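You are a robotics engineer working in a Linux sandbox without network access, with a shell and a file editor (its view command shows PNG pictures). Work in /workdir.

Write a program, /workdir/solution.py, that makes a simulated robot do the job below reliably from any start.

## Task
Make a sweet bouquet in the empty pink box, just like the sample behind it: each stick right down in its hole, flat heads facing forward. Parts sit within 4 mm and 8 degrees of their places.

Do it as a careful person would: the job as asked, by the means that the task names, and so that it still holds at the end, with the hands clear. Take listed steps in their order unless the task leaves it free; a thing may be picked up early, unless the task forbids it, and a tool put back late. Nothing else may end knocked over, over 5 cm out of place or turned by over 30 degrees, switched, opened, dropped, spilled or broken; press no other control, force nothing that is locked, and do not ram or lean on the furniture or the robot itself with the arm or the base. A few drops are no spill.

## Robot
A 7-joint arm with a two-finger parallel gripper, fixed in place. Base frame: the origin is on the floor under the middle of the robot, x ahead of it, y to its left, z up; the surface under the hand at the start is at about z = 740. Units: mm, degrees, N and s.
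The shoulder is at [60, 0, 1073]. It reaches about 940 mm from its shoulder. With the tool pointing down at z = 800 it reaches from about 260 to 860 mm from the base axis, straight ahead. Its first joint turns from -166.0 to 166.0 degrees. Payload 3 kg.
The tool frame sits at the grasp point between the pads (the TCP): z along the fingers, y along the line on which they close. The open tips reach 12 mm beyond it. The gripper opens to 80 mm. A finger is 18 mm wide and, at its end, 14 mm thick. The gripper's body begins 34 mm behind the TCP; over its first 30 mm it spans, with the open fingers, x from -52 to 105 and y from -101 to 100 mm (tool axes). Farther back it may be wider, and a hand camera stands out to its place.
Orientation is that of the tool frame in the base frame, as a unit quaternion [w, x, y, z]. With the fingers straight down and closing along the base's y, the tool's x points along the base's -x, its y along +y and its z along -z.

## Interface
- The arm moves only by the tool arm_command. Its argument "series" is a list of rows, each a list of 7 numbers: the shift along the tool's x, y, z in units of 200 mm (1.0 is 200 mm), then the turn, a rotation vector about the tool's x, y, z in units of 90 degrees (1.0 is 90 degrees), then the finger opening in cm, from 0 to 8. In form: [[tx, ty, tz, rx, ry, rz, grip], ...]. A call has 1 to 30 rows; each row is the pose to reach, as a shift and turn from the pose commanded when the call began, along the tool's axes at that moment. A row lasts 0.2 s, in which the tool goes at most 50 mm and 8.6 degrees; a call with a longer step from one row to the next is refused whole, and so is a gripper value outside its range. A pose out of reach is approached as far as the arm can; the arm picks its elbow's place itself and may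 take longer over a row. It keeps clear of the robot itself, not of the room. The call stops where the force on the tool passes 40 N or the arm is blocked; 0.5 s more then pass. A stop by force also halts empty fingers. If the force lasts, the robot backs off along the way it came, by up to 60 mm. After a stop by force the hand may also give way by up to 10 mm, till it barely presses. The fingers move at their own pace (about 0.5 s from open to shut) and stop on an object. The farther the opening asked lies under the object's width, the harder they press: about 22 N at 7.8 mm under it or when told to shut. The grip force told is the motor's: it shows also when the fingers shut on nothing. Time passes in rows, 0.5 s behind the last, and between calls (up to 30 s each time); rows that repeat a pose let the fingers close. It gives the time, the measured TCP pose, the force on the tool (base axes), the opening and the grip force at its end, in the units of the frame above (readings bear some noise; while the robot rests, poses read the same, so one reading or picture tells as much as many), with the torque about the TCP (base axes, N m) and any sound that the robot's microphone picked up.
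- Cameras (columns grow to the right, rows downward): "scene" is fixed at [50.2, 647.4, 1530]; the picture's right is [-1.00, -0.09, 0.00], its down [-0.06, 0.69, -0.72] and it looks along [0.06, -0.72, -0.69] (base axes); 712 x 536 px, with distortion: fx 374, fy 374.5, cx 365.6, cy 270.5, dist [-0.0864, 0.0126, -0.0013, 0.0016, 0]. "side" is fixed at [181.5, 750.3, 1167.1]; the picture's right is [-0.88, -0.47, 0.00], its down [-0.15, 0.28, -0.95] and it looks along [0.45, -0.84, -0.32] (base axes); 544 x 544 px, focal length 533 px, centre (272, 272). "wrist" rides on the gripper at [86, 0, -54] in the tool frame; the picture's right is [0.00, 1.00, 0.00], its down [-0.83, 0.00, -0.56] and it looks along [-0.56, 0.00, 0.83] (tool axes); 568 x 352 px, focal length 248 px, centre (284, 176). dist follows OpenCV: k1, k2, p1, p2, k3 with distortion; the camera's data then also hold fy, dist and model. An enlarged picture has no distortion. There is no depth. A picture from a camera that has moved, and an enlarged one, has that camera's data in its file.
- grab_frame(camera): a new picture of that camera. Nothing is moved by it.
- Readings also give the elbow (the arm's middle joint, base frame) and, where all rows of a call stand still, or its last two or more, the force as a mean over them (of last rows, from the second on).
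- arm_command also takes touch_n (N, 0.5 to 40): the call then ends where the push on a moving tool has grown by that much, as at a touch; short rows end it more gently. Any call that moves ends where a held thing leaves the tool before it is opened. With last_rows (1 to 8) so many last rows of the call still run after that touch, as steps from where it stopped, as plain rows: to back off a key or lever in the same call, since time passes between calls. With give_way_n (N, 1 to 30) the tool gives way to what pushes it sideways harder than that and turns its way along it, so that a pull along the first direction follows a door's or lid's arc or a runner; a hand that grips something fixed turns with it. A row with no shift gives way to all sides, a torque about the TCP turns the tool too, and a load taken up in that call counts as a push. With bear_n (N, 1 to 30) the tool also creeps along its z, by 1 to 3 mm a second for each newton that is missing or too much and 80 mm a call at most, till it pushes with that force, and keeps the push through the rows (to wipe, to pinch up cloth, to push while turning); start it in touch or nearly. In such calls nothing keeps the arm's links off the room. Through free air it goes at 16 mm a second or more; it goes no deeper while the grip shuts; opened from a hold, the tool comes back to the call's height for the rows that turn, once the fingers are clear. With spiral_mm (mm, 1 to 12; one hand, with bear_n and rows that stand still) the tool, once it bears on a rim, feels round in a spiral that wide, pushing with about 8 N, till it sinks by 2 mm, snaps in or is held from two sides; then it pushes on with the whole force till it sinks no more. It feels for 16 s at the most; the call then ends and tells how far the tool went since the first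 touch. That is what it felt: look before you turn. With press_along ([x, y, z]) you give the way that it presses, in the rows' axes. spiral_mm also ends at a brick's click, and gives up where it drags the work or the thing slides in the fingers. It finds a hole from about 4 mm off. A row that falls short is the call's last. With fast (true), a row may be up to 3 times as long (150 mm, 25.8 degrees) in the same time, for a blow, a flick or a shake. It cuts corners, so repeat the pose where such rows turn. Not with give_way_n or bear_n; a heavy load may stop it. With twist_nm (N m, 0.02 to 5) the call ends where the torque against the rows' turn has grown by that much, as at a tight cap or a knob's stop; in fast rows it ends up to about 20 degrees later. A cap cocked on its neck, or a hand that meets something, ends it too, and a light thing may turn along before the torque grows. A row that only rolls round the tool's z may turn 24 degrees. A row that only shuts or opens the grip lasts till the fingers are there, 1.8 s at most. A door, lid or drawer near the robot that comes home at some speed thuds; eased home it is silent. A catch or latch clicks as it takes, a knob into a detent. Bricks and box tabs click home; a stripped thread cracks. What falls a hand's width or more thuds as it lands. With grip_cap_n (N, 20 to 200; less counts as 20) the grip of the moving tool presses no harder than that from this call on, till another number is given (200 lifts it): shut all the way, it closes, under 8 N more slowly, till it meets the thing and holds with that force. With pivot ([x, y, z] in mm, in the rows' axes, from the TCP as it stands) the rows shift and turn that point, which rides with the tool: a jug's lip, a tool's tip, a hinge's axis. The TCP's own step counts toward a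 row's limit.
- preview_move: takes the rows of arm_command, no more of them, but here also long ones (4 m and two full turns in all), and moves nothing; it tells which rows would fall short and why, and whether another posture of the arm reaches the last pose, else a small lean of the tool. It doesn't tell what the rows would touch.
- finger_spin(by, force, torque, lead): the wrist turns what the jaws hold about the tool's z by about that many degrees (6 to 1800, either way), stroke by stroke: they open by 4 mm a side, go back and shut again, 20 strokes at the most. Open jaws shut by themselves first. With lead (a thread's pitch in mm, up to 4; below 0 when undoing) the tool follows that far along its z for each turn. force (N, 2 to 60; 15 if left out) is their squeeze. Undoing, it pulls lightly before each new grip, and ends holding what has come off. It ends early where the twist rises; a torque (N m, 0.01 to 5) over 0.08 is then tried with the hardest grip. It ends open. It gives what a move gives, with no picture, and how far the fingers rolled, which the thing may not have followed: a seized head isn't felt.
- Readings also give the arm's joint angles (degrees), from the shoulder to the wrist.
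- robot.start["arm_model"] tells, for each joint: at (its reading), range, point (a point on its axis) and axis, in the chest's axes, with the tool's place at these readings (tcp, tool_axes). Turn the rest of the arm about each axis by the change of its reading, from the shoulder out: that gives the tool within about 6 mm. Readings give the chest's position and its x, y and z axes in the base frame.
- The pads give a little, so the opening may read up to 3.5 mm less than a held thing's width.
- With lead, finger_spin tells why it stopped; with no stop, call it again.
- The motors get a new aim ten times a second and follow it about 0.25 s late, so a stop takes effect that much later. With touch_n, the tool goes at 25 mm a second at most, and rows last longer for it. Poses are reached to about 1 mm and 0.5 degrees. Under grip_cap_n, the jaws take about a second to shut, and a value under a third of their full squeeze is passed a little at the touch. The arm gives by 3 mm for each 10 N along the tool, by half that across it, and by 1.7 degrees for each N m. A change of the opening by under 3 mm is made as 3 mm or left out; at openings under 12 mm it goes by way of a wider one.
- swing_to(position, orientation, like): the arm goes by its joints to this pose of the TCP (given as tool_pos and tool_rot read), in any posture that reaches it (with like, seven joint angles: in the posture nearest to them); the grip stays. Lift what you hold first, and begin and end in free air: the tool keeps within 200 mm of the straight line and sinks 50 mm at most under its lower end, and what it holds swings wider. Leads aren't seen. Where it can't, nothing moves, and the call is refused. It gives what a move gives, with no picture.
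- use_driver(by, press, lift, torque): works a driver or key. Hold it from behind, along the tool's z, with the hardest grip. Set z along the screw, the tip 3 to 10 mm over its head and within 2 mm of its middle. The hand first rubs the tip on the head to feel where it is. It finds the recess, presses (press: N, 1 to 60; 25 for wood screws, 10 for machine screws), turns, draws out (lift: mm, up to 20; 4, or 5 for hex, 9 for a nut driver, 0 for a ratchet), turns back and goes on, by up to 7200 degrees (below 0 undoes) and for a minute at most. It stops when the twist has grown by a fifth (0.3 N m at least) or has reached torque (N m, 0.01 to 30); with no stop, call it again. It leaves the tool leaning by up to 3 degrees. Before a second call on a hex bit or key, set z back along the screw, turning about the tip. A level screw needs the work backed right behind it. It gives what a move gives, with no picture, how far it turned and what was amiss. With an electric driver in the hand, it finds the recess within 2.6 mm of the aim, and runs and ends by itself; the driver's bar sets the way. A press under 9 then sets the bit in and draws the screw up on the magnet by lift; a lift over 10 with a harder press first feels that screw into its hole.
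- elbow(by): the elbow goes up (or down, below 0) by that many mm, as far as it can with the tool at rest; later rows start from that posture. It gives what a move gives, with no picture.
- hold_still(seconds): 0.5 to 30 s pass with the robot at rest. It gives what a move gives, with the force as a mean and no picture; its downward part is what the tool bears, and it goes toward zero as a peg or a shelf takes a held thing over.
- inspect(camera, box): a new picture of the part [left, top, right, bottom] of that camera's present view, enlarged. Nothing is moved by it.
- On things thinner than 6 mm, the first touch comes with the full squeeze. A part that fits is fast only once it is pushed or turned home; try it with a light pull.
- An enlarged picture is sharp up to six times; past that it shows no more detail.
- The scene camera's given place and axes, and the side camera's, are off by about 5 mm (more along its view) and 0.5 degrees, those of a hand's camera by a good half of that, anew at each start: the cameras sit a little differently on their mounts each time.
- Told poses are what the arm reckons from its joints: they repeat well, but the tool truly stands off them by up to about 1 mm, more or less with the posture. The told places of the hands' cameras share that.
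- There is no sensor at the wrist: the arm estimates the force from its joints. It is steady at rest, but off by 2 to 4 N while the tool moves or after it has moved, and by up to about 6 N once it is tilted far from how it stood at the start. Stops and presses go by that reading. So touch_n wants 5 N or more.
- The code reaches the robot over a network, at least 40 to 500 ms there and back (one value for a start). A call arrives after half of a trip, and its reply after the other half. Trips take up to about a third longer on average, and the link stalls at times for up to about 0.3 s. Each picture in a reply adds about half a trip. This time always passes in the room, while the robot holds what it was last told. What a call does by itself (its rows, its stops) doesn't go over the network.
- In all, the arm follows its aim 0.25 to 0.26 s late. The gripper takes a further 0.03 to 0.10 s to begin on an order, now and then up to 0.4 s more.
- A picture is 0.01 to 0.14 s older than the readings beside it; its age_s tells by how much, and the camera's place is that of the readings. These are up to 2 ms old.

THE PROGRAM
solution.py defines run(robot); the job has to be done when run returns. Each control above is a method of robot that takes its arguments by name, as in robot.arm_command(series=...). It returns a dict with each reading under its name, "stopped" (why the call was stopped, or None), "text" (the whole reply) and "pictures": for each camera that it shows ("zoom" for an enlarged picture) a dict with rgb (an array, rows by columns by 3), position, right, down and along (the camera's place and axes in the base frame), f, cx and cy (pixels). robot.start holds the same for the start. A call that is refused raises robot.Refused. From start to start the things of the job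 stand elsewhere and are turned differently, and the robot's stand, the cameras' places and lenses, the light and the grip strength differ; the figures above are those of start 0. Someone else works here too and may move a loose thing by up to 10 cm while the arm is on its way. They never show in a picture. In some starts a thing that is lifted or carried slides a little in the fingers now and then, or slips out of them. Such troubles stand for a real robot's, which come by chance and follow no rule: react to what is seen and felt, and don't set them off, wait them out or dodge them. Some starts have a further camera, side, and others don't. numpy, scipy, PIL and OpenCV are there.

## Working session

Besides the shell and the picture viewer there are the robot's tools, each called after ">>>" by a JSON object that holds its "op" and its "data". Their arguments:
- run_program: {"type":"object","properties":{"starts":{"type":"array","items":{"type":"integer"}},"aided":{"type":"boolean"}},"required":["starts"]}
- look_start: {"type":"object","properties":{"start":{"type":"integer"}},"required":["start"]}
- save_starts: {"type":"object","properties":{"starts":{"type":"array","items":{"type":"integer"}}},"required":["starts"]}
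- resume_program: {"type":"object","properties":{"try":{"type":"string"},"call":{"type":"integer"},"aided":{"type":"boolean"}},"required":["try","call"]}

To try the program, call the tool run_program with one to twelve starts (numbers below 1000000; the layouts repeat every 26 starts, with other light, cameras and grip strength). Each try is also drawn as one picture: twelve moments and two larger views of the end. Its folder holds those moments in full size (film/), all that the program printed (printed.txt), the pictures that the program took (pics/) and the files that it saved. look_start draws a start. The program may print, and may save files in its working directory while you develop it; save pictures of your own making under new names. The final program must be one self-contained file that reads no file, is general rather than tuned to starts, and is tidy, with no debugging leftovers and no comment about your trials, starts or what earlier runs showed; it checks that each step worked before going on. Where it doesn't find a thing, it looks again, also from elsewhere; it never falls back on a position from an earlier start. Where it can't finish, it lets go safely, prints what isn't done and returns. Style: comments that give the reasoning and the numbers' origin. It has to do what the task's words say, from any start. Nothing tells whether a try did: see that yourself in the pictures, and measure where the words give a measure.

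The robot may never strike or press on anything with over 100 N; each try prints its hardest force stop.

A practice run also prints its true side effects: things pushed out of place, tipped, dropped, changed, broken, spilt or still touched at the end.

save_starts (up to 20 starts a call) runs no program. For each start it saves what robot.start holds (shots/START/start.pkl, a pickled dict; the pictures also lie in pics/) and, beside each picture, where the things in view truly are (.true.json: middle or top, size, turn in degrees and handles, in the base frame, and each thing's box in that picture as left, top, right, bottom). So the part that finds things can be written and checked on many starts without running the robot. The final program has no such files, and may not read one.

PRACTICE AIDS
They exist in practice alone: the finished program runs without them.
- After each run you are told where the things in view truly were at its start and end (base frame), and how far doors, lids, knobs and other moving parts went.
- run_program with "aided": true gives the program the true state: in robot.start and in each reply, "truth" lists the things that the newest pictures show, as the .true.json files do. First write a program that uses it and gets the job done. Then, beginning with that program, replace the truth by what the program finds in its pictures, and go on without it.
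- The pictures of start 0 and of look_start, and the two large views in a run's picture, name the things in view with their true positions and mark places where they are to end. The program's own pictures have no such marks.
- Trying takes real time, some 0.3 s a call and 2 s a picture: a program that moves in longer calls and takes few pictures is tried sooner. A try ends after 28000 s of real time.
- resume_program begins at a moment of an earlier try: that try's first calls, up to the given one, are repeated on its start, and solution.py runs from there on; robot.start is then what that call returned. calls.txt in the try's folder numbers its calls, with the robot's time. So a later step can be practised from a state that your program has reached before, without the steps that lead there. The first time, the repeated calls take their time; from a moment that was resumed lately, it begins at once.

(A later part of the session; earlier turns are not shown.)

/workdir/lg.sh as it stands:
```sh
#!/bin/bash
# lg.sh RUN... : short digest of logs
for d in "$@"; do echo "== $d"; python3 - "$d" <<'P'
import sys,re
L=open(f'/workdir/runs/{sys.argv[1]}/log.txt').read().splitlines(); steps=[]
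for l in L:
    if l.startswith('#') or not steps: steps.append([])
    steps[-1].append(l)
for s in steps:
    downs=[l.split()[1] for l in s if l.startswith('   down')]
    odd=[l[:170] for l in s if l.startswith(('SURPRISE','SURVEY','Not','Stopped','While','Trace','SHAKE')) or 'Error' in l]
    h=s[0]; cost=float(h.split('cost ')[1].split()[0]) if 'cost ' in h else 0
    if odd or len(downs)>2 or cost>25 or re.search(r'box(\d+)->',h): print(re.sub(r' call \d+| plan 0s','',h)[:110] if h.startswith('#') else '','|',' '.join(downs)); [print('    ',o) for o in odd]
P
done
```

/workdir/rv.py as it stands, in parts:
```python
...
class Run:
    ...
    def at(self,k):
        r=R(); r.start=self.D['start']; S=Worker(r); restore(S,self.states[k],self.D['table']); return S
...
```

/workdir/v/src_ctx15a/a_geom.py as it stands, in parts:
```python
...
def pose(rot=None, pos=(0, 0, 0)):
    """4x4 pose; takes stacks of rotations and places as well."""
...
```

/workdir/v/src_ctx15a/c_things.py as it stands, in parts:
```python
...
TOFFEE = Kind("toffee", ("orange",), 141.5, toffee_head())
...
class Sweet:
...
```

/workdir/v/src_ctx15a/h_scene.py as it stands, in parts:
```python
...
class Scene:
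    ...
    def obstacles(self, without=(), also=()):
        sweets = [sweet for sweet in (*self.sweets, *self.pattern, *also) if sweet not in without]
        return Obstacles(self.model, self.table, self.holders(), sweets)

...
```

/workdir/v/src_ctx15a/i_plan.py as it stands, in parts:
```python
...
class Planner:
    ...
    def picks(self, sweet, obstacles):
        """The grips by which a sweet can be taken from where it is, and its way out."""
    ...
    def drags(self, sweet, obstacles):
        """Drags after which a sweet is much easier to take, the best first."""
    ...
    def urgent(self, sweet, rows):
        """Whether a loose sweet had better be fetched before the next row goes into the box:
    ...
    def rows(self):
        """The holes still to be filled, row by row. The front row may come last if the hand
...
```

>>> {"op": "run_program", "data": {"starts": [286,287,289,290,291,292], "aided": true}}

```text
start 286: the program ran to its end; ended at 924 s after 429 calls; force stops 0; side effects: none; picture: runs/058_start286/film.png
truly, at the start (base frame, mm): bouquet box middle [535.0, -48.0, 762.0], turned -53.0 degrees; ball lollipop middle [520.0, 284.0, 785.0], turned -87.0 degrees; ball lollipop middle [528.0, 136.0, 785.0], turned -87.0 degrees; swirl lollipop middle [581.0, 286.0, 806.0], turned -87.0 degrees; bow pick middle [586.0, 213.0, 774.0], turned -87.0 degrees; swirl lollipop middle [590.0, 139.0, 806.0], turned -87.0 degrees; toffee pick middle [642.0, 289.0, 831.0], turned -87.0 degrees; star pick middle [646.0, 215.0, 828.0], turned -87.0 degrees; toffee pick middle [649.0, 143.0, 831.0], turned -87.0 degrees; ball lollipop middle [530.0, -269.0, 785.0], turned -95.0 degrees; ball lollipop middle [523.0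, -343.0, 785.0], turned -95.0 degrees; ball lollipop middle [517.0, -416.0, 785.0], turned -95.0 degrees; swirl lollipop middle [643.0, -189.0, 746.0], turned 62.0 degrees; swirl lollipop middle [694.0, -169.0, 746.0], turned -169.0 degrees; star pick middle [652.0, -281.0, 828.0], turned -95.0 degrees; toffee pick middle [639.0, -427.0, 831.0], turned -95.0 degrees
truly, at the end (base frame, mm): bouquet box middle [535.0, -48.0, 762.0], turned -53.0 degrees; ball lollipop middle [547.0, -89.0, 793.0], turned -141.0 degrees; ball lollipop middle [570.0, -120.0, 792.0], turned 176.0 degrees; swirl lollipop middle [533.0, -19.0, 815.0], turned -53.0 degrees; bow pick middle [497.0, -78.0, 783.0], turned 127.0 degrees; swirl lollipop middle [589.0, -92.0, 813.0], turned -53.0 degrees; toffee pick middle [602.0, -58.0, 839.0], turned 127.0 degrees; star pick middle [629.0, -92.0, 833.0], turned 128.0 degrees; toffee pick middle [574.0, -22.0, 840.0], turned 127.0 degrees; ball lollipop middle [523.0, -59.0, 794.0], turned 136.0 degrees; ball lollipop middle [474.0, 5.0, 792.0], turned 141.0 degrees; ball lollipop middle [498.0, -26.0, 793.0], turned 140.0 degrees; swirl lollipop middle [507.0, 16.0, 813.0], turned -52.0 degrees; swirl lollipop middle [562.0, -57.0, 815.0], turned -53.0 degrees; star pick middle [516.0, 54.0, 833.0], turned 128.0 degrees; toffee pick middle [543.0, 20.0, 839.0], turned 127.0 degrees
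t 962 MB 465 pics 109 steps 21 surprises 0 unfilled [] TRUE worst [3.1 3.  1. ] [] The bouquet is made: 15 sweets stand as in the sample.

start 287: the program ran to its end; ended at 1319 s after 531 calls; force stops 0; side effects: none; picture: runs/058_start287/film.png
truly, at the start (base frame, mm): bouquet box middle [563.0, 59.0, 762.0], turned -139.0 degrees; ball lollipop middle [521.0, 411.0, 785.0], turned -87.0 degrees; ball lollipop middle [529.0, 263.0, 785.0], turned -87.0 degrees; swirl lollipop middle [582.0, 413.0, 806.0], turned -87.0 degrees; bow pick middle [587.0, 340.0, 774.0], turned -87.0 degrees; swirl lollipop middle [589.0, 190.0, 746.0], turned -74.0 degrees; toffee pick middle [643.0, 415.0, 831.0], turned -87.0 degrees; star pick middle [647.0, 341.0, 828.0], turned -87.0 degrees; toffee pick middle [654.0, 267.0, 831.0], turned -87.0 degrees; ball lollipop middle [542.0, -108.0, 785.0], turned -90.0 degrees; ball lollipop middle [500.0, -183.0, 753.0], turned 2.0 degrees; ball lollipop middle [402.0, -288.0, 753.0], turned -16.0 degrees; swirl lollipop middle [606.0, -108.0, 806.0], turned -90.0 degrees; swirl lollipop middle [606.0, -256.0, 806.0], turned -90.0 degrees; star pick middle [665.0, -109.0, 828.0], turned -90.0 degrees; toffee pick middle [665.0, -256.0, 831.0], turned -90.0 degrees
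truly, at the end (base frame, mm): bouquet box middle [563.0, 59.0, 762.0], turned -139.0 degrees; ball lollipop middle [522.0, 45.0, 793.0], turned 178.0 degrees; ball lollipop middle [612.0, 123.0, 792.0], turned 138.0 degrees; swirl lollipop middle [555.0, 31.0, 815.0], turned 41.0 degrees; bow pick middle [531.0, 95.0, 783.0], turned 43.0 degrees; swirl lollipop middle [625.0, 92.0, 813.0], turned 41.0 degrees; toffee pick middle [591.0, 22.0, 840.0], turned -139.0 degrees; star pick middle [524.0, -37.0, 833.0], turned 41.0 degrees; toffee pick middle [557.0, -9.0, 839.0], turned -139.0 degrees; ball lollipop middle [552.0, 70.0, 794.0], turned 41.0 degrees; ball lollipop middle [493.0, 19.0, 792.0], turned -68.0 degrees; ball lollipop middle [582.0, 98.0, 793.0], turned 30.0 degrees; swirl lollipop middle [522.0, 2.0, 813.0], turned 41.0 degrees; swirl lollipop middle [592.0, 63.0, 815.0], turned 41.0 degrees; star pick middle [663.0, 85.0, 833.0], turned -139.0 degrees; toffee pick middle [631.0, 56.0, 839.0], turned -139.0 degrees
t 1257 MB 476 pics 131 steps 27 surprises 1 unfilled [] TRUE worst [3.3 3.  2. ] [] The bouquet is made: 15 sweets stand as in the sample.

start 289: the program ran to its end; ended at 1862 s after 710 calls; force stops 0; side effects: none; picture: runs/058_start289/film.png
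truly, at the start (base frame, mm): bouquet box middle [478.0, 373.0, 762.0], turned -135.0 degrees; ball lollipop middle [202.0, 672.0, 785.0], turned -52.0 degrees; ball lollipop middle [291.0, 554.0, 785.0], turned -52.0 degrees; swirl lollipop middle [250.0, 708.0, 806.0], turned -52.0 degrees; bow pick middle [296.0, 650.0, 774.0], turned -52.0 degrees; swirl lollipop middle [342.0, 592.0, 806.0], turned -52.0 degrees; toffee pick middle [299.0, 745.0, 831.0], turned -52.0 degrees; star pick middle [345.0, 686.0, 828.0], turned -52.0 degrees; toffee pick middle [388.0, 628.0, 831.0], turned -52.0 degrees; ball lollipop middle [552.0, 269.0, 785.0], turned -42.0 degrees; ball lollipop middle [608.0, 219.0, 785.0], turned -42.0 degrees; ball lollipop middle [535.0, 90.0, 753.0], turned 32.0 degrees; swirl lollipop middle [786.0, 389.0, 746.0], turned -176.0 degrees; swirl lollipop middle [776.0, 224.0, 782.0], turned -130.0 degrees; star pick middle [635.0, 359.0, 828.0], turned -42.0 degrees; toffee pick middle [813.0, 274.0, 747.0], turned -4.0 degrees
truly, at the end (base frame, mm): bouquet box middle [478.0, 373.0, 762.0], turned -135.0 degrees; ball lollipop middle [496.0, 413.0, 793.0], turned -42.0 degrees; ball lollipop middle [412.0, 328.0, 792.0], turned 63.0 degrees; swirl lollipop middle [506.0, 380.0, 815.0], turned -135.0 degrees; bow pick middle [443.0, 407.0, 783.0], turned 47.0 degrees; swirl lollipop middle [442.0, 314.0, 813.0], turned -135.0 degrees; toffee pick middle [510.0, 337.0, 840.0], turned -135.0 degrees; star pick middle [447.0, 275.0, 833.0], turned -135.0 degrees; toffee pick middle [546.0, 375.0, 839.0], turned -135.0 degrees; ball lollipop middle [467.0, 383.0, 794.0], turned -135.0 degrees; ball lollipop middle [523.0, 441.0, 792.0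], turned -41.0 degrees; ball lollipop middle [439.0, 355.0, 793.0], turned -117.0 degrees; swirl lollipop middle [538.0, 410.0, 813.0], turned 45.0 degrees; swirl lollipop middle [473.0, 345.0, 815.0], turned -135.0 degrees; star pick middle [577.0, 406.0, 833.0], turned -135.0 degrees; toffee pick middle [478.0, 305.0, 839.0], turned -135.0 degrees
t 1665 MB 461 pics 167 steps 35 surprises 2 unfilled [] TRUE worst [3.3 4.  2. ] [] The bouquet is made: 15 sweets stand as in the sample.

start 290: the program ran to its end; ended at 1385 s after 606 calls; force stops 0; side effects: none; picture: runs/058_start290/film.png
truly, at the start (base frame, mm): bouquet box middle [614.0, 72.0, 762.0], turned 130.0 degrees; ball lollipop middle [542.0, 424.0, 785.0], turned -97.0 degrees; ball lollipop middle [524.0, 277.0, 785.0], turned -97.0 degrees; swirl lollipop middle [602.0, 416.0, 806.0], turned -97.0 degrees; bow pick middle [594.0, 343.0, 774.0], turned -97.0 degrees; swirl lollipop middle [586.0, 270.0, 806.0], turned -97.0 degrees; toffee pick middle [663.0, 408.0, 831.0], turned -97.0 degrees; star pick middle [654.0, 334.0, 828.0], turned -97.0 degrees; toffee pick middle [742.0, 260.0, 747.0], turned -147.0 degrees; ball lollipop middle [542.0, -108.0, 785.0], turned -90.0 degrees; ball lollipop middle [542.0, -182.0, 785.0], turned -90.0 degrees; ball lollipop middle [464.0, -148.0, 753.0], turned -117.0 degrees; swirl lollipop middle [684.0, -286.0, 746.0], turned 83.0 degrees; swirl lollipop middle [606.0, -256.0, 806.0], turned -90.0 degrees; star pick middle [666.0, -109.0, 828.0], turned -90.0 degrees; toffee pick middle [791.0, -17.0, 747.0], turned 14.0 degrees
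truly, at the end (base frame, mm): bouquet box middle [614.0, 72.0, 762.0], turned 130.0 degrees; ball lollipop middle [653.0, 52.0, 793.0], turned 159.0 degrees; ball lollipop middle [576.0, 143.0, 792.0], turned -12.0 degrees; swirl lollipop middle [586.0, 80.0, 815.0], turned 131.0 degrees; bow pick middle [650.0, 104.0, 783.0], turned -50.0 degrees; swirl lollipop middle [558.0, 114.0, 813.0], turned -50.0 degrees; toffee pick middle [547.0, 79.0, 839.0], turned 130.0 degrees; star pick middle [519.0, 112.0, 833.0], turned 130.0 degrees; toffee pick middle [577.0, 45.0, 840.0], turned 130.0 degrees; ball lollipop middle [625.0, 83.0, 794.0], turned -52.0 degrees; ball lollipop middle [678.0, 23.0, 792.0], turned -36.0 degrees; ball lollipop middle [601.0, 114.0, 793.0], turned -125.0 degrees; swirl lollipop middle [647.0, 10.0, 813.0], turned 131.0 degrees; swirl lollipop middle [618.0, 44.0, 815.0], turned -50.0 degrees; star pick middle [638.0, -29.0, 833.0], turned -49.0 degrees; toffee pick middle [611.0, 5.0, 839.0], turned 130.0 degrees
t 1337 MB 505 pics 151 steps 28 surprises 1 unfilled [] TRUE worst [3.6 4.  1. ] [] The bouquet is made: 15 sweets stand as in the sample.

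start 291: the program ran to its end; ended at 1468 s after 596 calls; force stops 0; side effects: none; picture: runs/058_start291/film.png
truly, at the start (base frame, mm): bouquet box middle [494.0, 572.0, 762.0], turned -123.0 degrees; ball lollipop middle [216.0, 731.0, 785.0], turned -48.0 degrees; ball lollipop middle [316.0, 621.0, 785.0], turned -48.0 degrees; swirl lollipop middle [262.0, 771.0, 806.0], turned -48.0 degrees; bow pick middle [311.0, 717.0, 774.0], turned -48.0 degrees; swirl lollipop middle [362.0, 662.0, 806.0], turned -48.0 degrees; toffee pick middle [308.0, 811.0, 831.0], turned -48.0 degrees; star pick middle [357.0, 756.0, 828.0], turned -48.0 degrees; toffee pick middle [406.0, 702.0, 831.0], turned -48.0 degrees; ball lollipop middle [566.0, 342.0, 785.0], turned -45.0 degrees; ball lollipop middle [632.0, 216.0, 753.0], turned -144.0 degrees; ball lollipop middle [734.0, 209.0, 753.0], turned 135.0 degrees; swirl lollipop middle [611.0, 387.0, 806.0], turned -45.0 degrees; swirl lollipop middle [746.0, 452.0, 746.0], turned -23.0 degrees; star pick middle [654.0, 428.0, 828.0], turned -45.0 degrees; toffee pick middle [757.0, 324.0, 831.0], turned -45.0 degrees
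truly, at the end (base frame, mm): bouquet box middle [494.0, 572.0, 762.0], turned -123.0 degrees; ball lollipop middle [503.0, 614.0, 793.0], turned -148.0 degrees; ball lollipop middle [524.0, 646.0, 792.0], turned 25.0 degrees; swirl lollipop middle [521.0, 583.0, 815.0], turned 57.0 degrees; bow pick middle [454.0, 597.0, 783.0], turned -123.0 degrees; swirl lollipop middle [545.0, 620.0, 813.0], turned 57.0 degrees; toffee pick middle [560.0, 587.0, 839.0], turned -123.0 degrees; star pick middle [584.0, 623.0, 833.0], turned -123.0 degrees; toffee pick middle [507.0, 505.0, 839.0], turned 57.0 degrees; ball lollipop middle [480.0, 579.0, 794.0], turned -97.0 degrees; ball lollipop middle [438.0, 514.0, 792.0], turned 111.0 degrees; ball lollipop middle [458.0, 547.0, 793.0], turned -80.0 degrees; swirl lollipop middle [470.0, 506.0, 813.0], turned 57.0 degrees; swirl lollipop middle [494.0, 543.0, 815.0], turned 57.0 degrees; star pick middle [484.0, 468.0, 833.0], turned -123.0 degrees; toffee pick middle [533.0, 544.0, 840.0], turned -123.0 degrees
t 1360 MB 466 pics 138 steps 28 surprises 1 unfilled [] TRUE worst [2.8 3.  0. ] [] The bouquet is made: 15 sweets stand as in the sample.

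start 292: the program ran to its end; ended at 1356 s after 531 calls; force stops 0; side effects: none; picture: runs/058_start292/film.png
truly, at the start (base frame, mm): bouquet box middle [484.0, 383.0, 762.0], turned 54.0 degrees; ball lollipop middle [235.0, 641.0, 785.0], turned -45.0 degrees; ball lollipop middle [342.0, 538.0, 785.0], turned -45.0 degrees; swirl lollipop middle [279.0, 684.0, 806.0], turned -45.0 degrees; bow pick middle [332.0, 633.0, 774.0], turned -50.0 degrees; swirl lollipop middle [347.0, 620.0, 806.0], turned 123.0 degrees; toffee pick middle [323.0, 727.0, 831.0], turned -45.0 degrees; star pick middle [375.0, 676.0, 828.0], turned -44.0 degrees; toffee pick middle [427.0, 624.0, 831.0], turned -45.0 degrees; ball lollipop middle [571.0, 243.0, 785.0], turned -49.0 degrees; ball lollipop middle [620.0, 187.0, 785.0], turned -49.0 degrees; ball lollipop middle [763.0, 64.0, 753.0], turned -143.0 degrees; swirl lollipop middle [619.0, 284.0, 806.0], turned -49.0 degrees; swirl lollipop middle [760.0, 291.0, 746.0], turned -137.0 degrees; star pick middle [665.0, 322.0, 828.0], turned -49.0 degrees; toffee pick middle [761.0, 211.0, 831.0], turned -49.0 degrees
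truly, at the end (base frame, mm): bouquet box middle [484.0, 383.0, 762.0], turned 54.0 degrees; ball lollipop middle [474.0, 341.0, 793.0], turned 109.0 degrees; ball lollipop middle [544.0, 437.0, 792.0], turned 66.0 degrees; swirl lollipop middle [457.0, 373.0, 815.0], turned 54.0 degrees; bow pick middle [523.0, 356.0, 783.0], turned -126.0 degrees; swirl lollipop middle [431.0, 338.0, 813.0], turned -126.0 degrees; toffee pick middle [475.0, 451.0, 839.0], turned -127.0 degrees; star pick middle [501.0, 485.0, 833.0], turned 54.0 degrees; toffee pick middle [448.0, 414.0, 840.0], turned 54.0 degrees; ball lollipop middle [498.0, 374.0, 794.0], turned -125.0 degrees; ball lollipop middle [450.0, 310.0, 792.0], turned 41.0 degrees; ball lollipop middle [520.0, 407.0, 793.0], turned 104.0 degrees; swirl lollipop middle [511.0, 448.0, 813.0], turned 54.0 degrees; swirl lollipop middle [486.0, 412.0, 815.0], turned 54.0 degrees; star pick middle [391.0, 337.0, 833.0], turned 54.0 degrees; toffee pick middle [417.0, 372.0, 839.0], turned 54.0 degrees
t 1319 MB 491 pics 134 steps 26 surprises 1 unfilled [] TRUE worst [3.6 3.  1. ] [] The bouquet is made: 15 sweets stand as in the sample.
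```

```bash
cd /workdir; ./lg.sh $(cd runs; ls -d 058_*) | grep -v "SURVEY\|^ |\|box[0-9]*->box.* | -\?0\.[0-9]$" | cut -c1-150
```

```text
== 058_start286
== 058_start287
#0 pic 30 plan 17s blue swirl DRAG [ 92. -77.] lean 20 cost 38.7 | 
#7 pic 56 plan 15s red ball loose->table None ball tilt 76 lean 21,30 cost 32.4 | 7.3
#8 pic 59 plan 5s red ball loose->box 5 ball tilt 75 lean 16,89 cost 11.5 | 
     SURPRISE the hand found no way with a red ball
== 058_start289
#6 pic 56 plan 11s orange toffee DRAG [ 15. -13.] lean 10 cost 118.2 | 
#7 pic 59 plan 9s orange toffee DRAG [-15.  13.] lean 10 cost 117.8 | 
#8 pic 62 plan 9s orange toffee DRAG [ 15. -13.] lean 10 cost 117.9 | 
#9 pic 65 plan 7s orange toffee DRAG [-15.  13.] lean 10 cost 117.6 | 
#10 pic 68 plan 7s orange toffee DRAG [ 15. -13.] lean 10 cost 117.9 | 
#11 pic 71 plan 7s orange toffee DRAG [-15.  13.] lean 10 cost 117.6 | 
#12 pic 74 plan 9s orange toffee DRAG [ 15. -13.] lean 10 cost 117.9 | 
#13 pic 77 plan 7s orange toffee DRAG [-15.  13.] lean 10 cost 117.6 | 
#14 pic 80 plan 8s orange toffee DRAG [19. -7.] lean 10 cost 118.5 | 
#17 pic 88 plan 6s blue swirl loose->table None stick tilt 105 lean 15,15 cost 35.9 | 6.8
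#18 pic 91 plan 4s orange toffee loose->stand 2 long tilt 90 lean 10,90 cost 50.2 | -1.2
#30 pic 142 plan 3s pink bow stand4->stand 1 edge tilt 0 lean 0,0 cost 15.5 | 25.5 25.5 26.8 30.7 30.8 26.2
     SURPRISE a pink bow did not go into its hole
#31 pic 150 plan 2s pink bow loose->table None edge tilt 1 lean 1,50 cost 10.4 | 30.0
     SURPRISE a pink bow does not lie where it was left
== 058_start290
#0 pic 33 plan 5s orange toffee DRAG [-10.  17.] lean 10 cost 40.9 | 
#5 pic 52 plan 8s yellow ball loose->stand 0 ball tilt 90 lean 4,90 cost 13.5 | 30.5 30.4 30.6 0.6
#7 pic 65 plan 8s orange toffee loose->stand 2 long tilt 90 lean 10,90 cost 25.6 | -1.7
#8 pic 69 plan 4s orange toffee DRAG [ 16. -89.] lean 30 cost 44.5 | 
#9 pic 72 plan 15s orange toffee loose->stand 0 long tilt 90 lean 10,90 cost 32.0 | -1.5
#14 pic 89 plan 1s blue swirl stand1->box 6 face tilt 0 lean 1,12 cost 0.0 | 
     SURPRISE the arm was stopped on its way (stopped in row 4: the held thing left the tool; the commanded pose is now the measured one)
== 058_start291
#5 pic 45 plan 6s yellow ball loose->table None ball tilt 106 lean 17,18 cost 26.0 | 6.8
#15 pic 81 plan 6s pink swirl loose->table None edge tilt 107 lean 20,20 cost 32.3 | 6.7
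#17 pic 88 plan 4s pink swirl loose->box 8 stick tilt 60 lean 33,60 cost 20.6 | 29.2 29.4 -0.9
     SURPRISE a yellow ball is no longer where it was
== 058_start292
#1 pic 35 plan 6s blue swirl loose->table None stick tilt 135 lean 20,45 cost 37.8 | 6.0
#8 pic 65 plan 4s pink swirl DRAG [-30.  52.] lean 30 cost 40.1 | 
#10 pic 72 blue swirl box6->box 6 face tilt 0 lean 14,12 cost 0.0 | -1.0
#20 pic 109 plan 1s orange toffee stand6->box 12 face tilt 0 lean 2,2 cost 0.0 | 
     SURPRISE a orange toffee did not come up (stopped in row 6: the held thing left the tool; the commanded pose is now the measured one)
```

```bash
cd /workdir; for a in "057_start288 18" "058_start289 30" "057_start293 6"; do set -- $a; awk "/^#$2 /,/^#$(($2+2)) /" runs/$1/log.txt | cut -c1-170; echo; done; sed -n 355,664p src/i_plan.py
```

```text
#18 call 415 pic 108 plan 2s pink bow stand4->box 0 edge tilt 15 lean 15,15 cost 3.7
   holder True [0.9 0.1] 0.1
   sight 61.1 [ 0.2  0.1 -0. ] [-0.2 -0.2 -0.2]
   shut True 44.5 45.0 [-0.1 -0.1  0.7] [-0.3  0.2  0.4]
   load True turn [-0.3 -0.7  0.1] tip [-0.6  0.3  0.1] w 45.1 at [-80.  40.  60.]
   holder True [ 0.8 -0.4] 0.0
      stop 27.3 [-1.5  0.2  1.4]
   down 24.6 True [ 0.2 -0.1  1.1]
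   load True turn [-0.5 -1.4  0.1] tip [-1.2  0.4  0.3] w 45.0 at [-80.  40.  60.]
   holder True [-0.   0.1] 0.0
      stop 27.2 [-0.5 -0.2  0.7]
   down 24.8 True [-1.1 -0.3  1.1]
      stop 32.8 [0.1 0.3 1.3]
   down 30.3 True [0.5 0.8 0.9]
      stop 28.1 [ 2.4 -0.6  2.1]
   down 24.9 True [-0.3  0.1  0.2]
SURPRISE a pink bow did not go into its hole
SURVEY [693.1  50.7 800.1] pics 113 133 119 s lacking [] ['orange toffee [ 753. -319.  746.] q0.69', 'orange toffee [459. 581. 746.] q0.48']
      TRUE moved bow pick [544.0, 525.0, 886.0] yaw 141.0 tilt 37 224
#19 call 503 pic 133 plan 2s pink bow loose->table None edge tilt 14 lean 14,50 cost 7.6
      stop 21.9 [-2.1 -2.1  3.7]
   down 19.1 True [-1.3 -1.6  3.6]
   lies [  1.5   1.4 -12.1] 26.5 43.0
   check 3 100.0 [ 1.7 -2.5 -0.1] 0
   check 5 100.0 [ 2.8  1.7 -1.4] 0
   check 1 93.0 [-2.  -0.5 -0.2] 0
   check 2 98.3 [-2.3 -2.8 -0.3] 0
   check 4 99.2 [ 2.3  0.5 -0.1] 0
   check 6 68.8 [-4.2 -1.1 -0.2] 0.2
   check 8 70.8 [ 4.3  0.9 -0.2] -1.8
   check 9 54.2 [ 4.  -0.4 -0.1] -1.6
   check 7 66.7 [-4.3 -0.4  0. ] -0.2
   check 10 86.5 [-2.4  0.1 -0.2] -2.3
   check 14 96.2 [ 3.1  0.2 -0.5] 0.5
      TRUE moved bow pick [328.0, 392.0, 748.0] yaw 120.0 tilt 90 289
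#20 call 520 pic 138 plan 3s orange toffee stand3->box 11 face tilt 0 lean 1,9 cost 0.0

#30 call 600 pic 142 plan 3s pink bow stand4->stand 1 edge tilt 0 lean 0,0 cost 15.5
      settle 52.0 20.0
   holder True [ 0.3 -0.1] 0.4
   sight 67.5 [0.1 0.1 0.1] [-0.1 -0.  -0.2]
   shut True 44.5 45.0 [ 2.8 -0.2 -1.2] [-0.2 -0.3 -0.1]
   load True turn [-1.   0.4  0. ] tip [ 0.3  0.8 -0. ] w 45.0 at [-0.  0.  0.]
   holder True [-0.9  0.1] 0.0
      stop 28.0 [ 0.9  1.  -0.8]
   down 25.5 True [ 0.4  0.9 -0.4]
   load True turn [-1.3  0.4  0. ] tip [ 0.3  1.1 -0. ] w 45.0 at [-0.  0.  0.]
   holder True [-0.1 -0.1] 0.0
      stop 28.1 [ 1.6 -0.5 -0.2]
   down 25.5 True [ 1.4 -1.1  0. ]
      stop 30.1 [0.4 4.6 0.3]
   down 26.8 True [2.5 4.  1.1]
      stop 33.2 [ 1.4 -0.1  0.3]
   down 30.7 True [1.8 0.  0.1]
      stop 33.3 [1.7 1.1 1.1]
   down 30.8 True [1.5 1.4 0.7]
      stop 29.6 [1.5 0.2 0.2]
   down 26.2 True [ 1.  -1.3  0. ]
SURPRISE a pink bow did not go into its hole
SURVEY [609.3 221.6 792.1] pics 147 150 19 s lacking [] []
      TRUE moved bow pick [635.0, 264.0, 1061.0] yaw -158.0 tilt 28 588
#31 call 651 pic 150 plan 2s pink bow loose->table None edge tilt 1 lean 1,50 cost 10.4
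      stop 32.7 [ 3.6 -0.5 -1.7]
   down 30.0 True [ 4.1 -0.6 -3. ]
   lies [ 490.6 -403.9  123. ] 147.5 82.5
SURPRISE a pink bow does not lie where it was left
      settle 30.9 19.6
SURVEY [-20.  700.  771.3] pics 152 157 40 s lacking [] ['pink bow [-12. 701. 747.] q0.44']
      settle 31.1 19.8
   check 3 100.0 [1.5 2.7 0.2] 0
   check 1 98.3 [-2.2 -0.  -1.1] 0
   check 5 100.0 [ 2.9  1.1 -1.4] 0
   check 2 96.7 [-2.6  0.5 -0.2] 0
   check 4 98.3 [ 2.8  1.6 -0.2] 0
   check 8 87.5 [4.5 0.2 0. ] -0.3
   check 6 70.3 [-3.9 -0.1 -0.3] 0.9
   check 9 58.8 [ 3.5 -1.4 -0.9] 0.8
   check 7 85.0 [-3.8 -2.6  0.2] -0.3
   check 10 83.9 [-2.2  0.4 -0.2] -1.0
   check 11 79.4 [-3.8 -0.5 -0.5] -1.0
   check 12 79.2 [ 3.   1.9 -0.5] -0.6
   check 14 86.1 [ 2.8 -0.8 -0.3] 1.5
   check 13 74.6 [ 4.3  0.3 -0.5] -0.3
      TRUE moved bow pick [-31.0, 700.0, 748.0] yaw 90.0 tilt 90 855
#32 call 683 pic 160 plan 3s pink bow loose->box 0 edge tilt 70 lean 24,70 cost 17.8

#6 call 197 pic 62 plan 6s red ball loose->stand 8 ball tilt 90 lean 2,90 cost 14.4
   sight 65.7 [-0.7 -0.3  0. ] [ 0.5  1.  -0. ]
   shut True 25.2 27.1 [-1.9 -0.5  1.6] [ 0.2 -0.5 -1.7]
      settle 60.1 54.3
   load False turn [0. 0. 0.] tip [0. 0. 0.] w 25.2 at [ 0. -0.  0.]
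      settle 54.3 44.4
   holder True [-0.   0.7] 0.2
      stop 32.0 [-0.7  3.  -3.3]
   down 27.7 True [-1.7  3.6 -3.9]
      settle 44.4 44.4
   load False turn [0. 0. 0.] tip [0. 0. 0.] w 25.2 at [-0. -0.  0.]
      settle 44.5 44.5
   holder True [-0.2 -0. ] 0.0
      stop 29.5 [-1.3  2.7 -2.6]
   down 26.2 True [-1.3  2.9 -2.3]
      stop 32.9 [-1.5  3.2 -3.1]
   down 30.4 True [-1.4  3.4 -2.7]
      stop 28.5 [-0.3  4.4 -3. ]
   down 24.5 True [-0.4  5.3 -4. ]
      settle 44.4 44.4
SURPRISE a red ball did not go into its hole
      settle 35.9 35.8
   unwind [  78.    21.7   14.9  122.9 -130.7   68.6  -30.4]
   unwound [ 76.   -1.8   7.2 119.3   0.3  62.3   6. ] [ 123.8  536.  1079.5] None
SURVEY [155.7 665.9 811.1] pics 67 70 30 s lacking [] ['yellow ball [590. 203. 754.] q0.71', 'orange toffee [171. 806. 748.] q0.61']
      TRUE moved ball lollipop [184.0, 705.0, 1070.0] yaw 87.0 tilt 78 399
#7 call 251 pic 70 plan 3s red ball loose->table None ball tilt 90 lean 2,0 cost 21.2
      stop 9.7 [-1.6 -1.8  0.8]
   down 7.2 True [-1.7 -1.7  0.8]
   lies [-1.2  0.3 -0.2] 4.1 83.8
      TRUE moved ball lollipop [-46.0, 701.0, 753.0] yaw 90.0 tilt 90 392
#8 call 262 pic 72 plan 4s red ball loose->box 5 ball tilt 45 lean 43,53 cost 11.3

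                    drags.append(Drag(sweet, tools[best[totals.argmin()]], place, totals.min() + count / 6))
    return drags


class Planner:
    """Chooses the next move. The box is filled row by row from its lowest sweets to its
    tallest, so that the hand always passes over what is in it already."""

    def __init__(self, arm, scene):
        self.arm, self.scene = arm, scene
        self.failed = []            # tool poses at which a grip has failed
        self.detours = Counter()    # by sort, loose and standing ones apart: moves that did not end in the box
        self.rightings = Counter()  # by hole: how often its sweet was set right
        self.emptied = Counter()    # by hole: how often its sweet had to make way
        self.cleared = []           # where a sweet was for which a lane was cleared, and that lane

    def spent(self, sweet):
        return self.detours[str(sweet), bool(sweet.holder)]

    def note(self, move):
        """Counts a move as it begins. Detours get dearer with their number, so none goes on for ever."""
        sweet = move.sweet
        self.detours[str(sweet), bool(sweet.holder)] += isinstance(move, Drag) or move.spot.holder is not self.scene.box
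        self.emptied[sweet.hole] += sweet.holder is self.scene.box

    def shunned(self, tools):
        """The cost of coming near where the hand has failed before."""
        marks = carry(tools, 40 * np.eye(3))
        return sum(4 * (np.abs(marks - carry(tool, 40 * np.eye(3))).max((1, 2)) < 20) for tool in self.failed)

    def picks(self, sweet, obstacles):
        """The grips by which a sweet can be taken from where it is, and its way out."""
        if self.arm.load:
            return Grips([inverse(self.arm.load.grip)], [self.arm.load.width], [0.0]), None
        found, out = grips_of(sweet.kind)[:0], way_out(sweet, obstacles)
        for choices in (plain_choices, tight_choices):
            if out is not None and (choices is plain_choices or not sweet.holder and found.costs.min(initial=99) > DETOUR):
                grips = grips_of(sweet.kind, choices)
                grips = grips.best(rate_grips(obstacles, grips, sweet.pose, out) + self.shunned(sweet.pose @ grips.holds), 120)
                found = (found + grips).best(0, 120)
        return found, out

    def seats(self, sweet, holder, holes, obstacles):
        """In the box a flat head faces forward, with either face; elsewhere it may turn freely."""
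        kind = sweet.kind
        spins = range(0, 360, 180 if holder is self.scene.box and kind is not BALL else 30)
        above = kind.body[kind.body[:, 2] > HOLE_DEPTH + 5 - kind.reach]
        holes = [hole for hole in holes if (hole in self.scene.free_holes(holder) or (holder, hole) == (sweet.holder, sweet.hole))
                 and obstacles.to_balls(carry(holder.pose @ holder.holes[hole], np.outer(span(0, 30, 3), EZ))).min() > MOUTH_RADIUS]
        spots = [Spot(holder.seat(hole, kind) @ pose(turn(spin * EZ)), holder, hole) for hole in holes for spin in spins]
        return [spot for spot in spots if (obstacles.to_all(
            carry(spot.pose, above[:, :3]) + np.array([0, 0.5, 1])[:, None, None] * spot.out) - above[:, 3]).min() > 0]

    def goals(self, sweet, holes, obstacles):
        return self.seats(sweet, self.scene.box, [hole for hole in holes if str(self.scene.wanted(hole)) == str(sweet)], obstacles)

    def stand_spots(self, sweet, goals, obstacles):
        """Holes of the stands in which a sweet can be taken anew, by a grip that suits a goal.
        One that is only put aside has no goal yet, and any plain grip will do; but it should stay
        the hand's half width away from the loose sweets that are still to be taken, and out of
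        the lanes that were cleared for others."""
        spots = [spot for block in self.scene.stands for spot in self.seats(sweet, block, self.scene.free_holes(block), obstacles)]
        grips = usual_grips(sweet.kind, 60)
        grips = grips.best(np.min([rate_grips(obstacles, grips, goal.pose, goal.out) for goal in goals] or [0], 0),
                           30 if sweet.kind is BALL else 8)
        costs = costs_at(spots, grips, obstacles)
        if not goals:
            loose = [other for other in self.scene.kit() if not other.holder and other is not sweet]
            lanes = [lane for place, lane in self.cleared
                     if any(difference(place, other.pose)[0] < 10 for other in self.scene.kit() if other is not sweet)]
            crowds = [sum(np.linalg.norm((spot.pose - other.pose)[:2, 3]) < 130 for other in loose)
                      + 4 * any(lane.blocked_by(sweet.kind, spot.pose) for lane in lanes) for spot in spots]
            costs = np.minimum(costs, DETOUR) + DETOUR / 2 * np.array(crowds)
        return priced(spots, costs + DETOUR * (1 + self.spent(sweet) / 2))

    def open_table(self, kind, rots, obstacles):
        """Poses of a sweet, turned in these ways, on open parts of the table near the box. A ball
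        rolls round its stick's tip, so it is best left twice its length from the edge, and 500 mm
        out, where the hand can lean to every side."""
        table = self.scene.table
        heads = lattice(np.arange(-800, 801, 60), np.arange(-800, 801, 60), [table.z + 1])
        heads = heads[(np.abs(np.linalg.norm(heads[:, :2], axis=1) - 570) < 190) & (table.inside(heads) > 100)]
        heads = heads[obstacles.in_the_open(heads)]
        costs = (np.linalg.norm(heads - self.scene.box.pose[:3, 3], axis=1) - 2 * np.minimum(table.inside(heads), 180)
                 - 5 * np.minimum(np.linalg.norm(heads[:, :2], axis=1), 500))
        heads = heads[np.argsort(costs)[:12:2]]
        heights = (kind.body[:, 3] - rots[:, 2] @ kind.body[:, :3].T).max(1)
        places = [pose(rot, head + height * EZ) for head in heads for rot, height in zip(rots, heights)]
        return [place for place in places if table.inside(carry(place, kind.tip)) > 30
                and obstacles.sweet_room(kind, shifted(place, 20 * EZ)[None])[0] > 15]

    def table_spots(self, sweet, obstacles):
        """Places where a sweet can lie in the open and be taken from beyond its head, by a
        hand that leans 45 degrees, and so leans no more than that when it has righted it."""
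        rots = [frame_of(turn(yaw * EZ) @ EX, face * EZ, (0, 0, 0))[:3, :3] for yaw in range(0, 360, 30) for face in (-1, 1)]
        spots = [Spot(place) for place in self.open_table(sweet.kind, np.array(rots), obstacles)]
        grips = grips_of(sweet.kind)
        grips = grips[(np.abs(grips.holds[:, 0, 1]) > 0.99) & (np.abs(np.abs(grips.holds[:, 1, 2]) - 0.707) < 0.01)
                      & (grips.holds[:, 2, 2] < 0)]
        return priced(spots, costs_at(spots, grips, obstacles) + DETOUR * (2 + self.spent(sweet)))

    def last_spots(self, sweet, hold, obstacles):
        """Places on the table for a sweet that the hand cannot lay flat: with the pads side by
        side, so that it can turn between them, and with its head as low and its stick as level as
        can be. A lean of over 15 degrees toward the camera would bring that down on the table first."""
        rots = np.array([turn(yaw * EZ) @ turn(lean * EY) @ DOWN for yaw in range(0, 360, 30) for lean in (-15, 10, 30, 50)])
        extra = DETOUR * (self.spent(sweet) + (0 if on_end(sweet) else 5))
        return [Spot(place, cost=(place[2, 3] - self.scene.table.z) / 5 + DETOUR * abs(place[2, 2]) + extra)
                for place in self.open_table(sweet.kind, rots @ hold[:3, :3].T, obstacles)]

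    def passable(self, move):
        """Whether the arm has a way to the sweet, and with it to its spot."""
        arm, sweet, held = self.arm, move.sweet, squared(move.sweet.kind, move.hold)
        start = arm.aim if arm.load else shifted(sweet.pose @ move.hold, move.out)
        goal = shifted(move.spot.pose @ held, move.spot.out)
        load = Load(sweet, inverse(held), move.width)
        if find_way(arm, self.scene.obstacles([sweet]), start, goal, move.width, load) is None:
            return False
        hover = backed(sweet.pose @ move.hold, HOVER)
        return arm.load or find_way(arm, self.scene.obstacles(), arm.aim, hover, move.width + 2 * GAP) is not None

    def first_passable(self, moves):
        return next((move for move in sorted(moves, key=lambda move: move.cost)[:24] if self.passable(move)), None)

    def route(self, sweets, holes, lane=None, aside=False, only_easy=False):
        """A move that takes one of the sweets toward one of the box's holes: straight there if
        that is easy, else by way of a stand or of the open table, for a better grip. With
        `aside` it is enough that the sweet leaves its place. It is not put down in `lane`."""
        def moves_to(spots, sweet, picks, out, obstacles):
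            spots = [spot for spot in spots if not (lane and lane.blocked_by(sweet.kind, spot.pose))]
            if self.arm.load:
                spots = [spot for spot in spots if not (spot.holder and self.arm.load.unsure)
                         and not np.any(self.shunned(spot.pose @ picks.holds))]
            return cheapest_moves(sweet, picks, out, spots, obstacles)

        cases, moves = [], []
        for sweet in sweets:
            obstacles = self.scene.obstacles([sweet])
            goals = self.goals(sweet, holes, obstacles)
            picks, out = self.picks(sweet, obstacles) if goals or aside else ([], None)
            if len(picks):
                cases.append((goals, (sweet, picks, out, obstacles)))
                direct = moves_to(*cases[-1][:1], *cases[-1][1])
                moves += direct
                easy = self.first_passable(move for move in direct if move.cost < 1.5 * DETOUR)
                if easy:
                    return easy
        if only_easy:
            return None
        for goals, case in cases:
            in_vain = case[0].holder and not aside and self.spent(case[0]) > 8
            if not in_vain and (min((move.cost for move in moves), default=np.inf) > 2.5 * DETOUR or case is cases[0][1]):
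                moves += moves_to(self.stand_spots(case[0], goals, case[3]), *case)
        awkward = [case for _, case in cases if self.arm.load or not case[0].holder and self.spent(case[0]) <= 8
                   and (lane or not ((case[1].costs < DETOUR) & (case[1].holds[:, 2, 2] < -0.7)).any())]
        for case in awkward:
            limit = 99 if case[3].in_the_open(case[0].pose[:3, 3]) and not self.arm.load else 3
            if min((move.cost for move in moves), default=np.inf) > limit * DETOUR:
                moves += moves_to(self.table_spots(case[0], case[3]), *case)
        return self.first_passable(moves) or self.first_passable(
            move for sweet, picks, out, obstacles in awkward for i, hold in enumerate(picks.holds[:6])
            for move in moves_to(self.last_spots(sweet, hold, obstacles), sweet, picks[[i]], out, obstacles))

    def drags(self, sweet, obstacles):
        """Drags after which a sweet is much easier to take, the best first."""
        if sweet.holder or sweet.kind is BALL or self.spent(sweet) > 8:
            return []
        now = self.picks(sweet, obstacles)[0].costs.min(initial=np.inf)
        drags = straight_drags(sweet, obstacles) if now > 2 * DETOUR else []
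        grips = grips_of(sweet.kind)
        grips = grips[np.isfinite(leaning(sweet.pose @ grips.holds)) & (np.abs((sweet.pose @ grips.holds)[:, 2, 1]) < 0.3)]
        ends = costs_at([Spot(drag.place) for drag in drags], grips, obstacles)
        for drag, end in zip(drags, ends):
            drag.cost += DETOUR + 2 * end + np.sum(self.shunned(drag.tool[None]))
        return sorted((drag for drag, end in zip(drags, ends) if end < now - DETOUR), key=lambda drag: drag.cost)

    def drag(self, sweets):
        drags = [drag for sweet in sweets for drag in self.drags(sweet, self.scene.obstacles([sweet]))[:3]]
        return next((drag for drag in sorted(drags, key=lambda drag: drag.cost) if find_way(
            self.arm, self.scene.obstacles(), self.arm.aim, shifted(drag.tool, HOVER * EZ), 0)), None)

    def lanes(self, sweet, holes, movable):
        """The picks, drags and ways into the box that would be much easier without the movable
        sweets, each with its cost."""
        model, bare, full = self.arm.model, self.scene.obstacles([sweet, *movable]), self.scene.obstacles([sweet])
        if self.scene.placed(sweet):
            yield from grip_lanes(model, sweet, self.pinches(sweet, bare)[1], 2 * EZ)
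            return
        (picks, out), taking = self.picks(sweet, bare), self.picks(sweet, full)[0].costs.min(initial=np.inf)
        yield from grip_lanes(model, sweet, picks[picks.costs < taking - DETOUR][:20], out)
        yield from ((drag.cost, drag.lane(model)) for drag in self.drags(sweet, bare)[:8])
        grips = usual_grips(sweet.kind, 150)
        now = costs_at(self.goals(sweet, holes, full), grips, full).min(initial=np.inf)
        for goal in self.goals(sweet, holes, bare)[:4] if now > 2 * DETOUR and np.isfinite(taking) else ():
            puts = grips.best(rate_grips(bare, grips, goal.pose, goal.out), 6)
            yield from grip_lanes(model, Sweet(sweet.kind, sweet.colour, goal.pose), puts[puts.costs < now - DETOUR], goal.out)

    def unblock(self, sweets, holes, aside=False, patience=8):
        """A move that takes another sweet out of the lane that the fewest block. One that is
        in its place in the box counts double, as it has to go back, and makes way twice at most."""
        scene, options = self.scene, []
        for sweet in sweets:
            movable = [other for other in scene.sweets if other is not sweet and self.spent(other) <= patience
                       and (other in scene.kit() or scene.placed(other) and self.emptied[other.hole] < 2)]
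            for cost, lane in self.lanes(sweet, [] if aside else holes, movable):
                blockers = [other for other in movable if lane.blocked_by(other.kind, other.pose)]
                options.append((cost + DETOUR * sum(1 + scene.placed(other) for other in blockers), sweet, lane, blockers))
        for _, sweet, lane, blockers in sorted((option for option in options if option[3]), key=lambda option: option[0])[:5]:
            move = self.route(blockers, holes, lane, aside=True) or self.drag(blockers)
            if move:
                self.cleared.append((sweet.pose, lane))
                return move
        return None

    def advance(self, sweets, holes, aside=False):
        """A move that brings one of the sweets nearer to the box: itself, or what is in its way.
        Drags that may upset something come last: of a bow, which is hardly longer than thick,
        and of a sweet on which another one lies."""
        move = self.route(sweets, holes, aside=aside)
        if move and move.cost <= 4.5 * DETOUR:
            return move
        last = [sweet for sweet in sweets if sweet.kind is BOW or way_out(sweet, self.scene.obstacles([sweet])) is None]
        return (self.drag(sweet for sweet in sweets if sweet not in last)
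                or self.unblock(sweets, holes, aside, 2 if move else 8) or move or self.drag(last))

    def pinches(self, sweet, obstacles):
        """The seat nearest to how a sweet stands in its hole, and the grips that set it right
        there: on its faces, if it has any."""
        seat, grips = self.scene.box.seat(sweet.hole, sweet.kind), grips_of(sweet.kind)
        if sweet.kind is BALL:
            seat = frame_of(seat[:3, 2], sweet.pose[:3, 1], seat[:3, 3])
        else:
            seat = frame_of(seat[:3, 2], seat[:3, 1] * np.sign(seat[:3, 1] @ sweet.pose[:3, 1]), seat[:3, 3])
            grips = grips[on_faces(sweet.kind, grips.holds)]
        return seat, grips.best(np.maximum(*(rate_grips(obstacles, grips, place, 2 * EZ) for place in (sweet.pose, seat)))
                                + self.shunned(sweet.pose @ grips.holds), 6)

    def righting(self, sweet):
        """A pinch that sets a sweet right. If it is plainly wrong and hemmed in, its neighbours
        have to make way."""
        seat, grips = self.pinches(sweet, self.scene.obstacles([sweet]))
        for hold, width, cost in zip(grips.holds, grips.widths, grips.costs):
            if find_way(self.arm, self.scene.obstacles(), self.arm.aim, backed(sweet.pose @ hold, HOVER), width + 2 * GAP):
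                return Move(sweet, hold, width, 2 * EZ, Spot(seat, self.scene.box, sweet.hole), cost)
        return self.unblock([sweet], []) if sweet.fault > 1.5 else None

    def later(self, holes):
        """The obstacles as they will be when these holes are filled and the kit is gone."""
        box = self.scene.box
        filled = [Sweet(one.kind, one.colour, box.seat(one.hole, one.kind)) for one in self.scene.pattern if one.hole in holes]
        return self.scene.obstacles(self.scene.kit(), filled)

    def urgent(self, sweet, rows):
        """Whether a loose sweet had better be fetched before the next row goes into the box:
        because it stands on end and may topple, because it is hard to take and the arm will need the
        room over the box, which only the balls leave free, or because those before it would shut it in."""
        if on_end(sweet):
            return True
        if self.scene.wanted(rows[0][0]).kind.reach > BALL.reach:
            if self.picks(sweet, self.scene.obstacles([sweet]))[0].costs.min(initial=np.inf) > 2 * DETOUR:
                return True
        if self.scene.box.distance(sweet.pose[:3, 3]) > 160:
            return False
        last = max(i for i, row in enumerate(rows) if str(sweet) in [str(self.scene.wanted(hole)) for hole in row])
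        now, then = (self.picks(sweet, self.later(holes))[0].costs.min(initial=np.inf) for holes in ([], sum(rows[:last + 1], [])))
        return then >= max(now + 3, DETOUR)

    def cost_as_last(self, hole, holes):
        """What it costs to fill a hole after the other ones."""
        kind, obstacles = self.scene.wanted(hole).kind, self.later(set(holes) - {hole})
        return costs_at([Spot(self.scene.box.seat(hole, kind), self.scene.box)], grips_of(kind).best(0, 150), obstacles)[0]

    def layers(self, row):
        """Splits a row so that the holes which their neighbours would shut in come first."""
        costs = np.array([self.cost_as_last(hole, row) for hole in row])
        hard = [hole for hole, cost in zip(row, costs) if cost > max(DETOUR, costs.min() + 1)]
        return (self.layers(hard) if hard else []) + [[hole for hole in row if hole not in hard]]

    def rows(self):
        """The holes still to be filled, row by row. The front row may come last if the hand
        can still get at it then: in the stand its sweets are hemmed in by taller ones."""
        holes = self.scene.unfilled()
        rows = [[hole for hole in row if hole in holes] for row in self.scene.box.rows() if set(row) & set(holes)]
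        if len(rows) > 1 and rows[0] == [0] and self.cost_as_last(0, holes) < 1.5 * DETOUR:
            rows.append(rows.pop(0))
        return self.layers(rows[0]) + rows[1:] if rows else []

    def next_move(self):
        """The move to make now, or None if there is nothing more that can be done."""
        def needed(holes):
            sorts = {str(self.scene.wanted(hole)) for hole in holes}
            return sorted((sweet for sweet in self.scene.kit() if str(sweet) in sorts), key=lambda sweet: bool(sweet.holder))

        for sweet in self.scene.sweets:
            if sweet.fault > 1 and self.scene.placed(sweet) and self.rightings[sweet.hole] < 3 and not self.arm.load:
                move = self.righting(sweet)
                if move:
                    return move
        rows = self.rows()
        if not rows:
            return None
        now = rows[0] + [0] * (rows[-1] == [0])
        if self.arm.load:
            return self.route([self.arm.load.sweet], now, aside=True)
        urgent = [sweet for sweet in needed(sum(rows, [])) if not sweet.holder and self.urgent(sweet, rows)]
        move = urgent and self.advance(urgent, now, aside=True)
        move = move or rows[0] != now and self.route(needed([0]), [0], only_easy=True)
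        for row in rows:
            move = move or self.advance(needed(row), row)
        return move or None
```

```bash
cd /workdir && grep -n "def way_out" -A22 src/i_plan.py; grep -n "def costs_at" -A14 src/i_plan.py; grep -n "^class Spot" -A12 src/i_plan.py; grep -n "^DETOUR" src/i_plan.py; python3 - <<'P'
from rv import *
r=Run('058_start289',False)
for k in (6,7,8):
    S=r.at(k); sc=S.scene; P=S.planner
    print(k,[(str(s),s.pose[:3,3].round()) for s in sc.sweets if not s.holder])
    s=[s for s in sc.sweets if not s.holder and s.kind is TOFFEE][0]; ob=sc.obstacles([s])
    pk,out=P.picks(s,ob); print('  now',pk.costs[:3],out,'urgent',P.urgent(s,P.rows()))
    for d in P.drags(s,ob)[:5]:
        t=Sweet(s.kind,s.colour,d.place); pk,out=P.picks(t,ob); print('  ',d.by,round(d.cost,1),'then',pk.costs[:1],out)
P
```

```text
193:def way_out(sweet, obstacles):
194-    """How a sweet is lifted: out of its hole, or as nearly straight up as takes it away from
195-    all that it touches. None if something lies on it."""
196-    if sweet.holder:
197-        ways = (sweet.holder.pose @ sweet.holder.holes[sweet.hole])[None, :3, 2]
198-    else:
199-        ways = [EZ] + [turn(about * EZ) @ turn(slant * EY) @ EZ for slant in (25, 50) for about in range(0, 360, 45)]
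200-    body = sweet.body()[sweet.kind.body[:, 2] > HOLE_DEPTH + 4 - sweet.kind.reach] if sweet.holder else sweet.body()
201-    for way in ways:
202-        room = obstacles.to_all(body[:, :3] + span(0, DRAW, 3)[:, None, None] * way) - body[:, 3]
203-        if (room > np.minimum(room[0], 1) - 2).all():       # a brush of 2 mm is within what is known
204-            return DRAW * way
205-    return None
206-
207-
208-def costs_at(spots, grips, obstacles):
209-    """For each spot, the least that any of the grips costs there."""
210-    if not spots or not len(grips):
211-        return np.full(len(spots), np.inf)
212-    spot, grip = lattice(range(len(spots)), range(len(grips))).T
213-    places, outs = np.array([one.pose for one in spots]), np.array([one.out for one in spots])
214-    return (grips.costs[grip] + rate_grips(obstacles, grips[grip], places[spot], outs[spot])).reshape(len(spots), -1).min(1)
215-
208:def costs_at(spots, grips, obstacles):
209-    """For each spot, the least that any of the grips costs there."""
210-    if not spots or not len(grips):
211-        return np.full(len(spots), np.inf)
212-    spot, grip = lattice(range(len(spots)), range(len(grips))).T
213-    places, outs = np.array([one.pose for one in spots]), np.array([one.out for one in spots])
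214-    return (grips.costs[grip] + rate_grips(obstacles, grips[grip], places[spot], outs[spot])).reshape(len(spots), -1).min(1)
215-
216-
217-def priced(spots, costs):
218-    for spot, cost in zip(spots, costs):
219-        spot.cost = cost
220-    return [spot for spot in spots if np.isfinite(spot.cost)]
221-
222-
155:class Spot:
156-    """A place for a sweet, with the way out of it."""
157-
158-    def __init__(self, place, holder=None, hole=None, cost=0.0):
159-        self.pose, self.holder, self.hole, self.cost = place, holder, hole, cost
160-        self.out = DRAW * (place[:3, 2] if holder else EZ)
161-
162-
163-class Move:
164-    """One sweet's trip: how it is held and lifted, and where it goes."""
165-
166-    def __init__(self, sweet, hold, width, out, spot, cost):
167-        self.sweet, self.hold, self.width, self.out, self.spot, self.cost = sweet, hold, width, out, spot, cost
8:DETOUR = 6.0        # what a second pick costs, against 9 for the least room allowed
6 [('pink swirl', array([747., 250., 782.])), ('blue swirl', array([785., 430., 746.])), ('orange toffee', array([810., 218., 747.]))]
  now [] [39.8  0.  33.4] urgent True
   [ 15.3 -12.9   0. ] 118.2 then [] [22.   0.  47.1]
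   [ 10.  -17.3   0. ] 120.3 then [] [22.   0.  47.1]
   [-15.3 -12.9   0. ] 121.0 then [] [28.2 28.2 33.4]
   [18.8 -6.8  0. ] 122.2 then [] [22.   0.  47.1]
   [-20.   0.   0.] 124.9 then [] [28.2 28.2 33.4]
7 [('pink swirl', array([747., 250., 782.])), ('blue swirl', array([785., 430., 746.])), ('orange toffee', array([826., 204., 747.]))]
  now [] [22.   0.  47.1] urgent True
   [-15.3  12.9   0. ] 117.8 then [] [15.5 15.5 47.1]
   [-18.8   6.8   0. ] 121.1 then [] [39.8  0.  33.4]
   [-10.   17.3   0. ] 123.1 then [] [22.   0.  47.1]
8 [('pink swirl', array([747., 250., 782.])), ('blue swirl', array([785., 430., 746.])), ('orange toffee', array([811., 217., 747.]))]
  now [] [15.5 15.5 47.1] urgent True
   [ 15.3 -12.9   0. ] 117.9 then [] [22.   0.  47.1]
   [ 10.  -17.3   0. ] 121.2 then [] [22.   0.  47.1]
   [18.8 -6.8  0. ] 121.3 then [] [22.   0.  47.1]
   [-15.3 -12.9   0. ] 121.9 then [] [28.2 28.2 33.4]
   [-20.   0.   0.] 127.2 then [] [39.8  0.  33.4]
```

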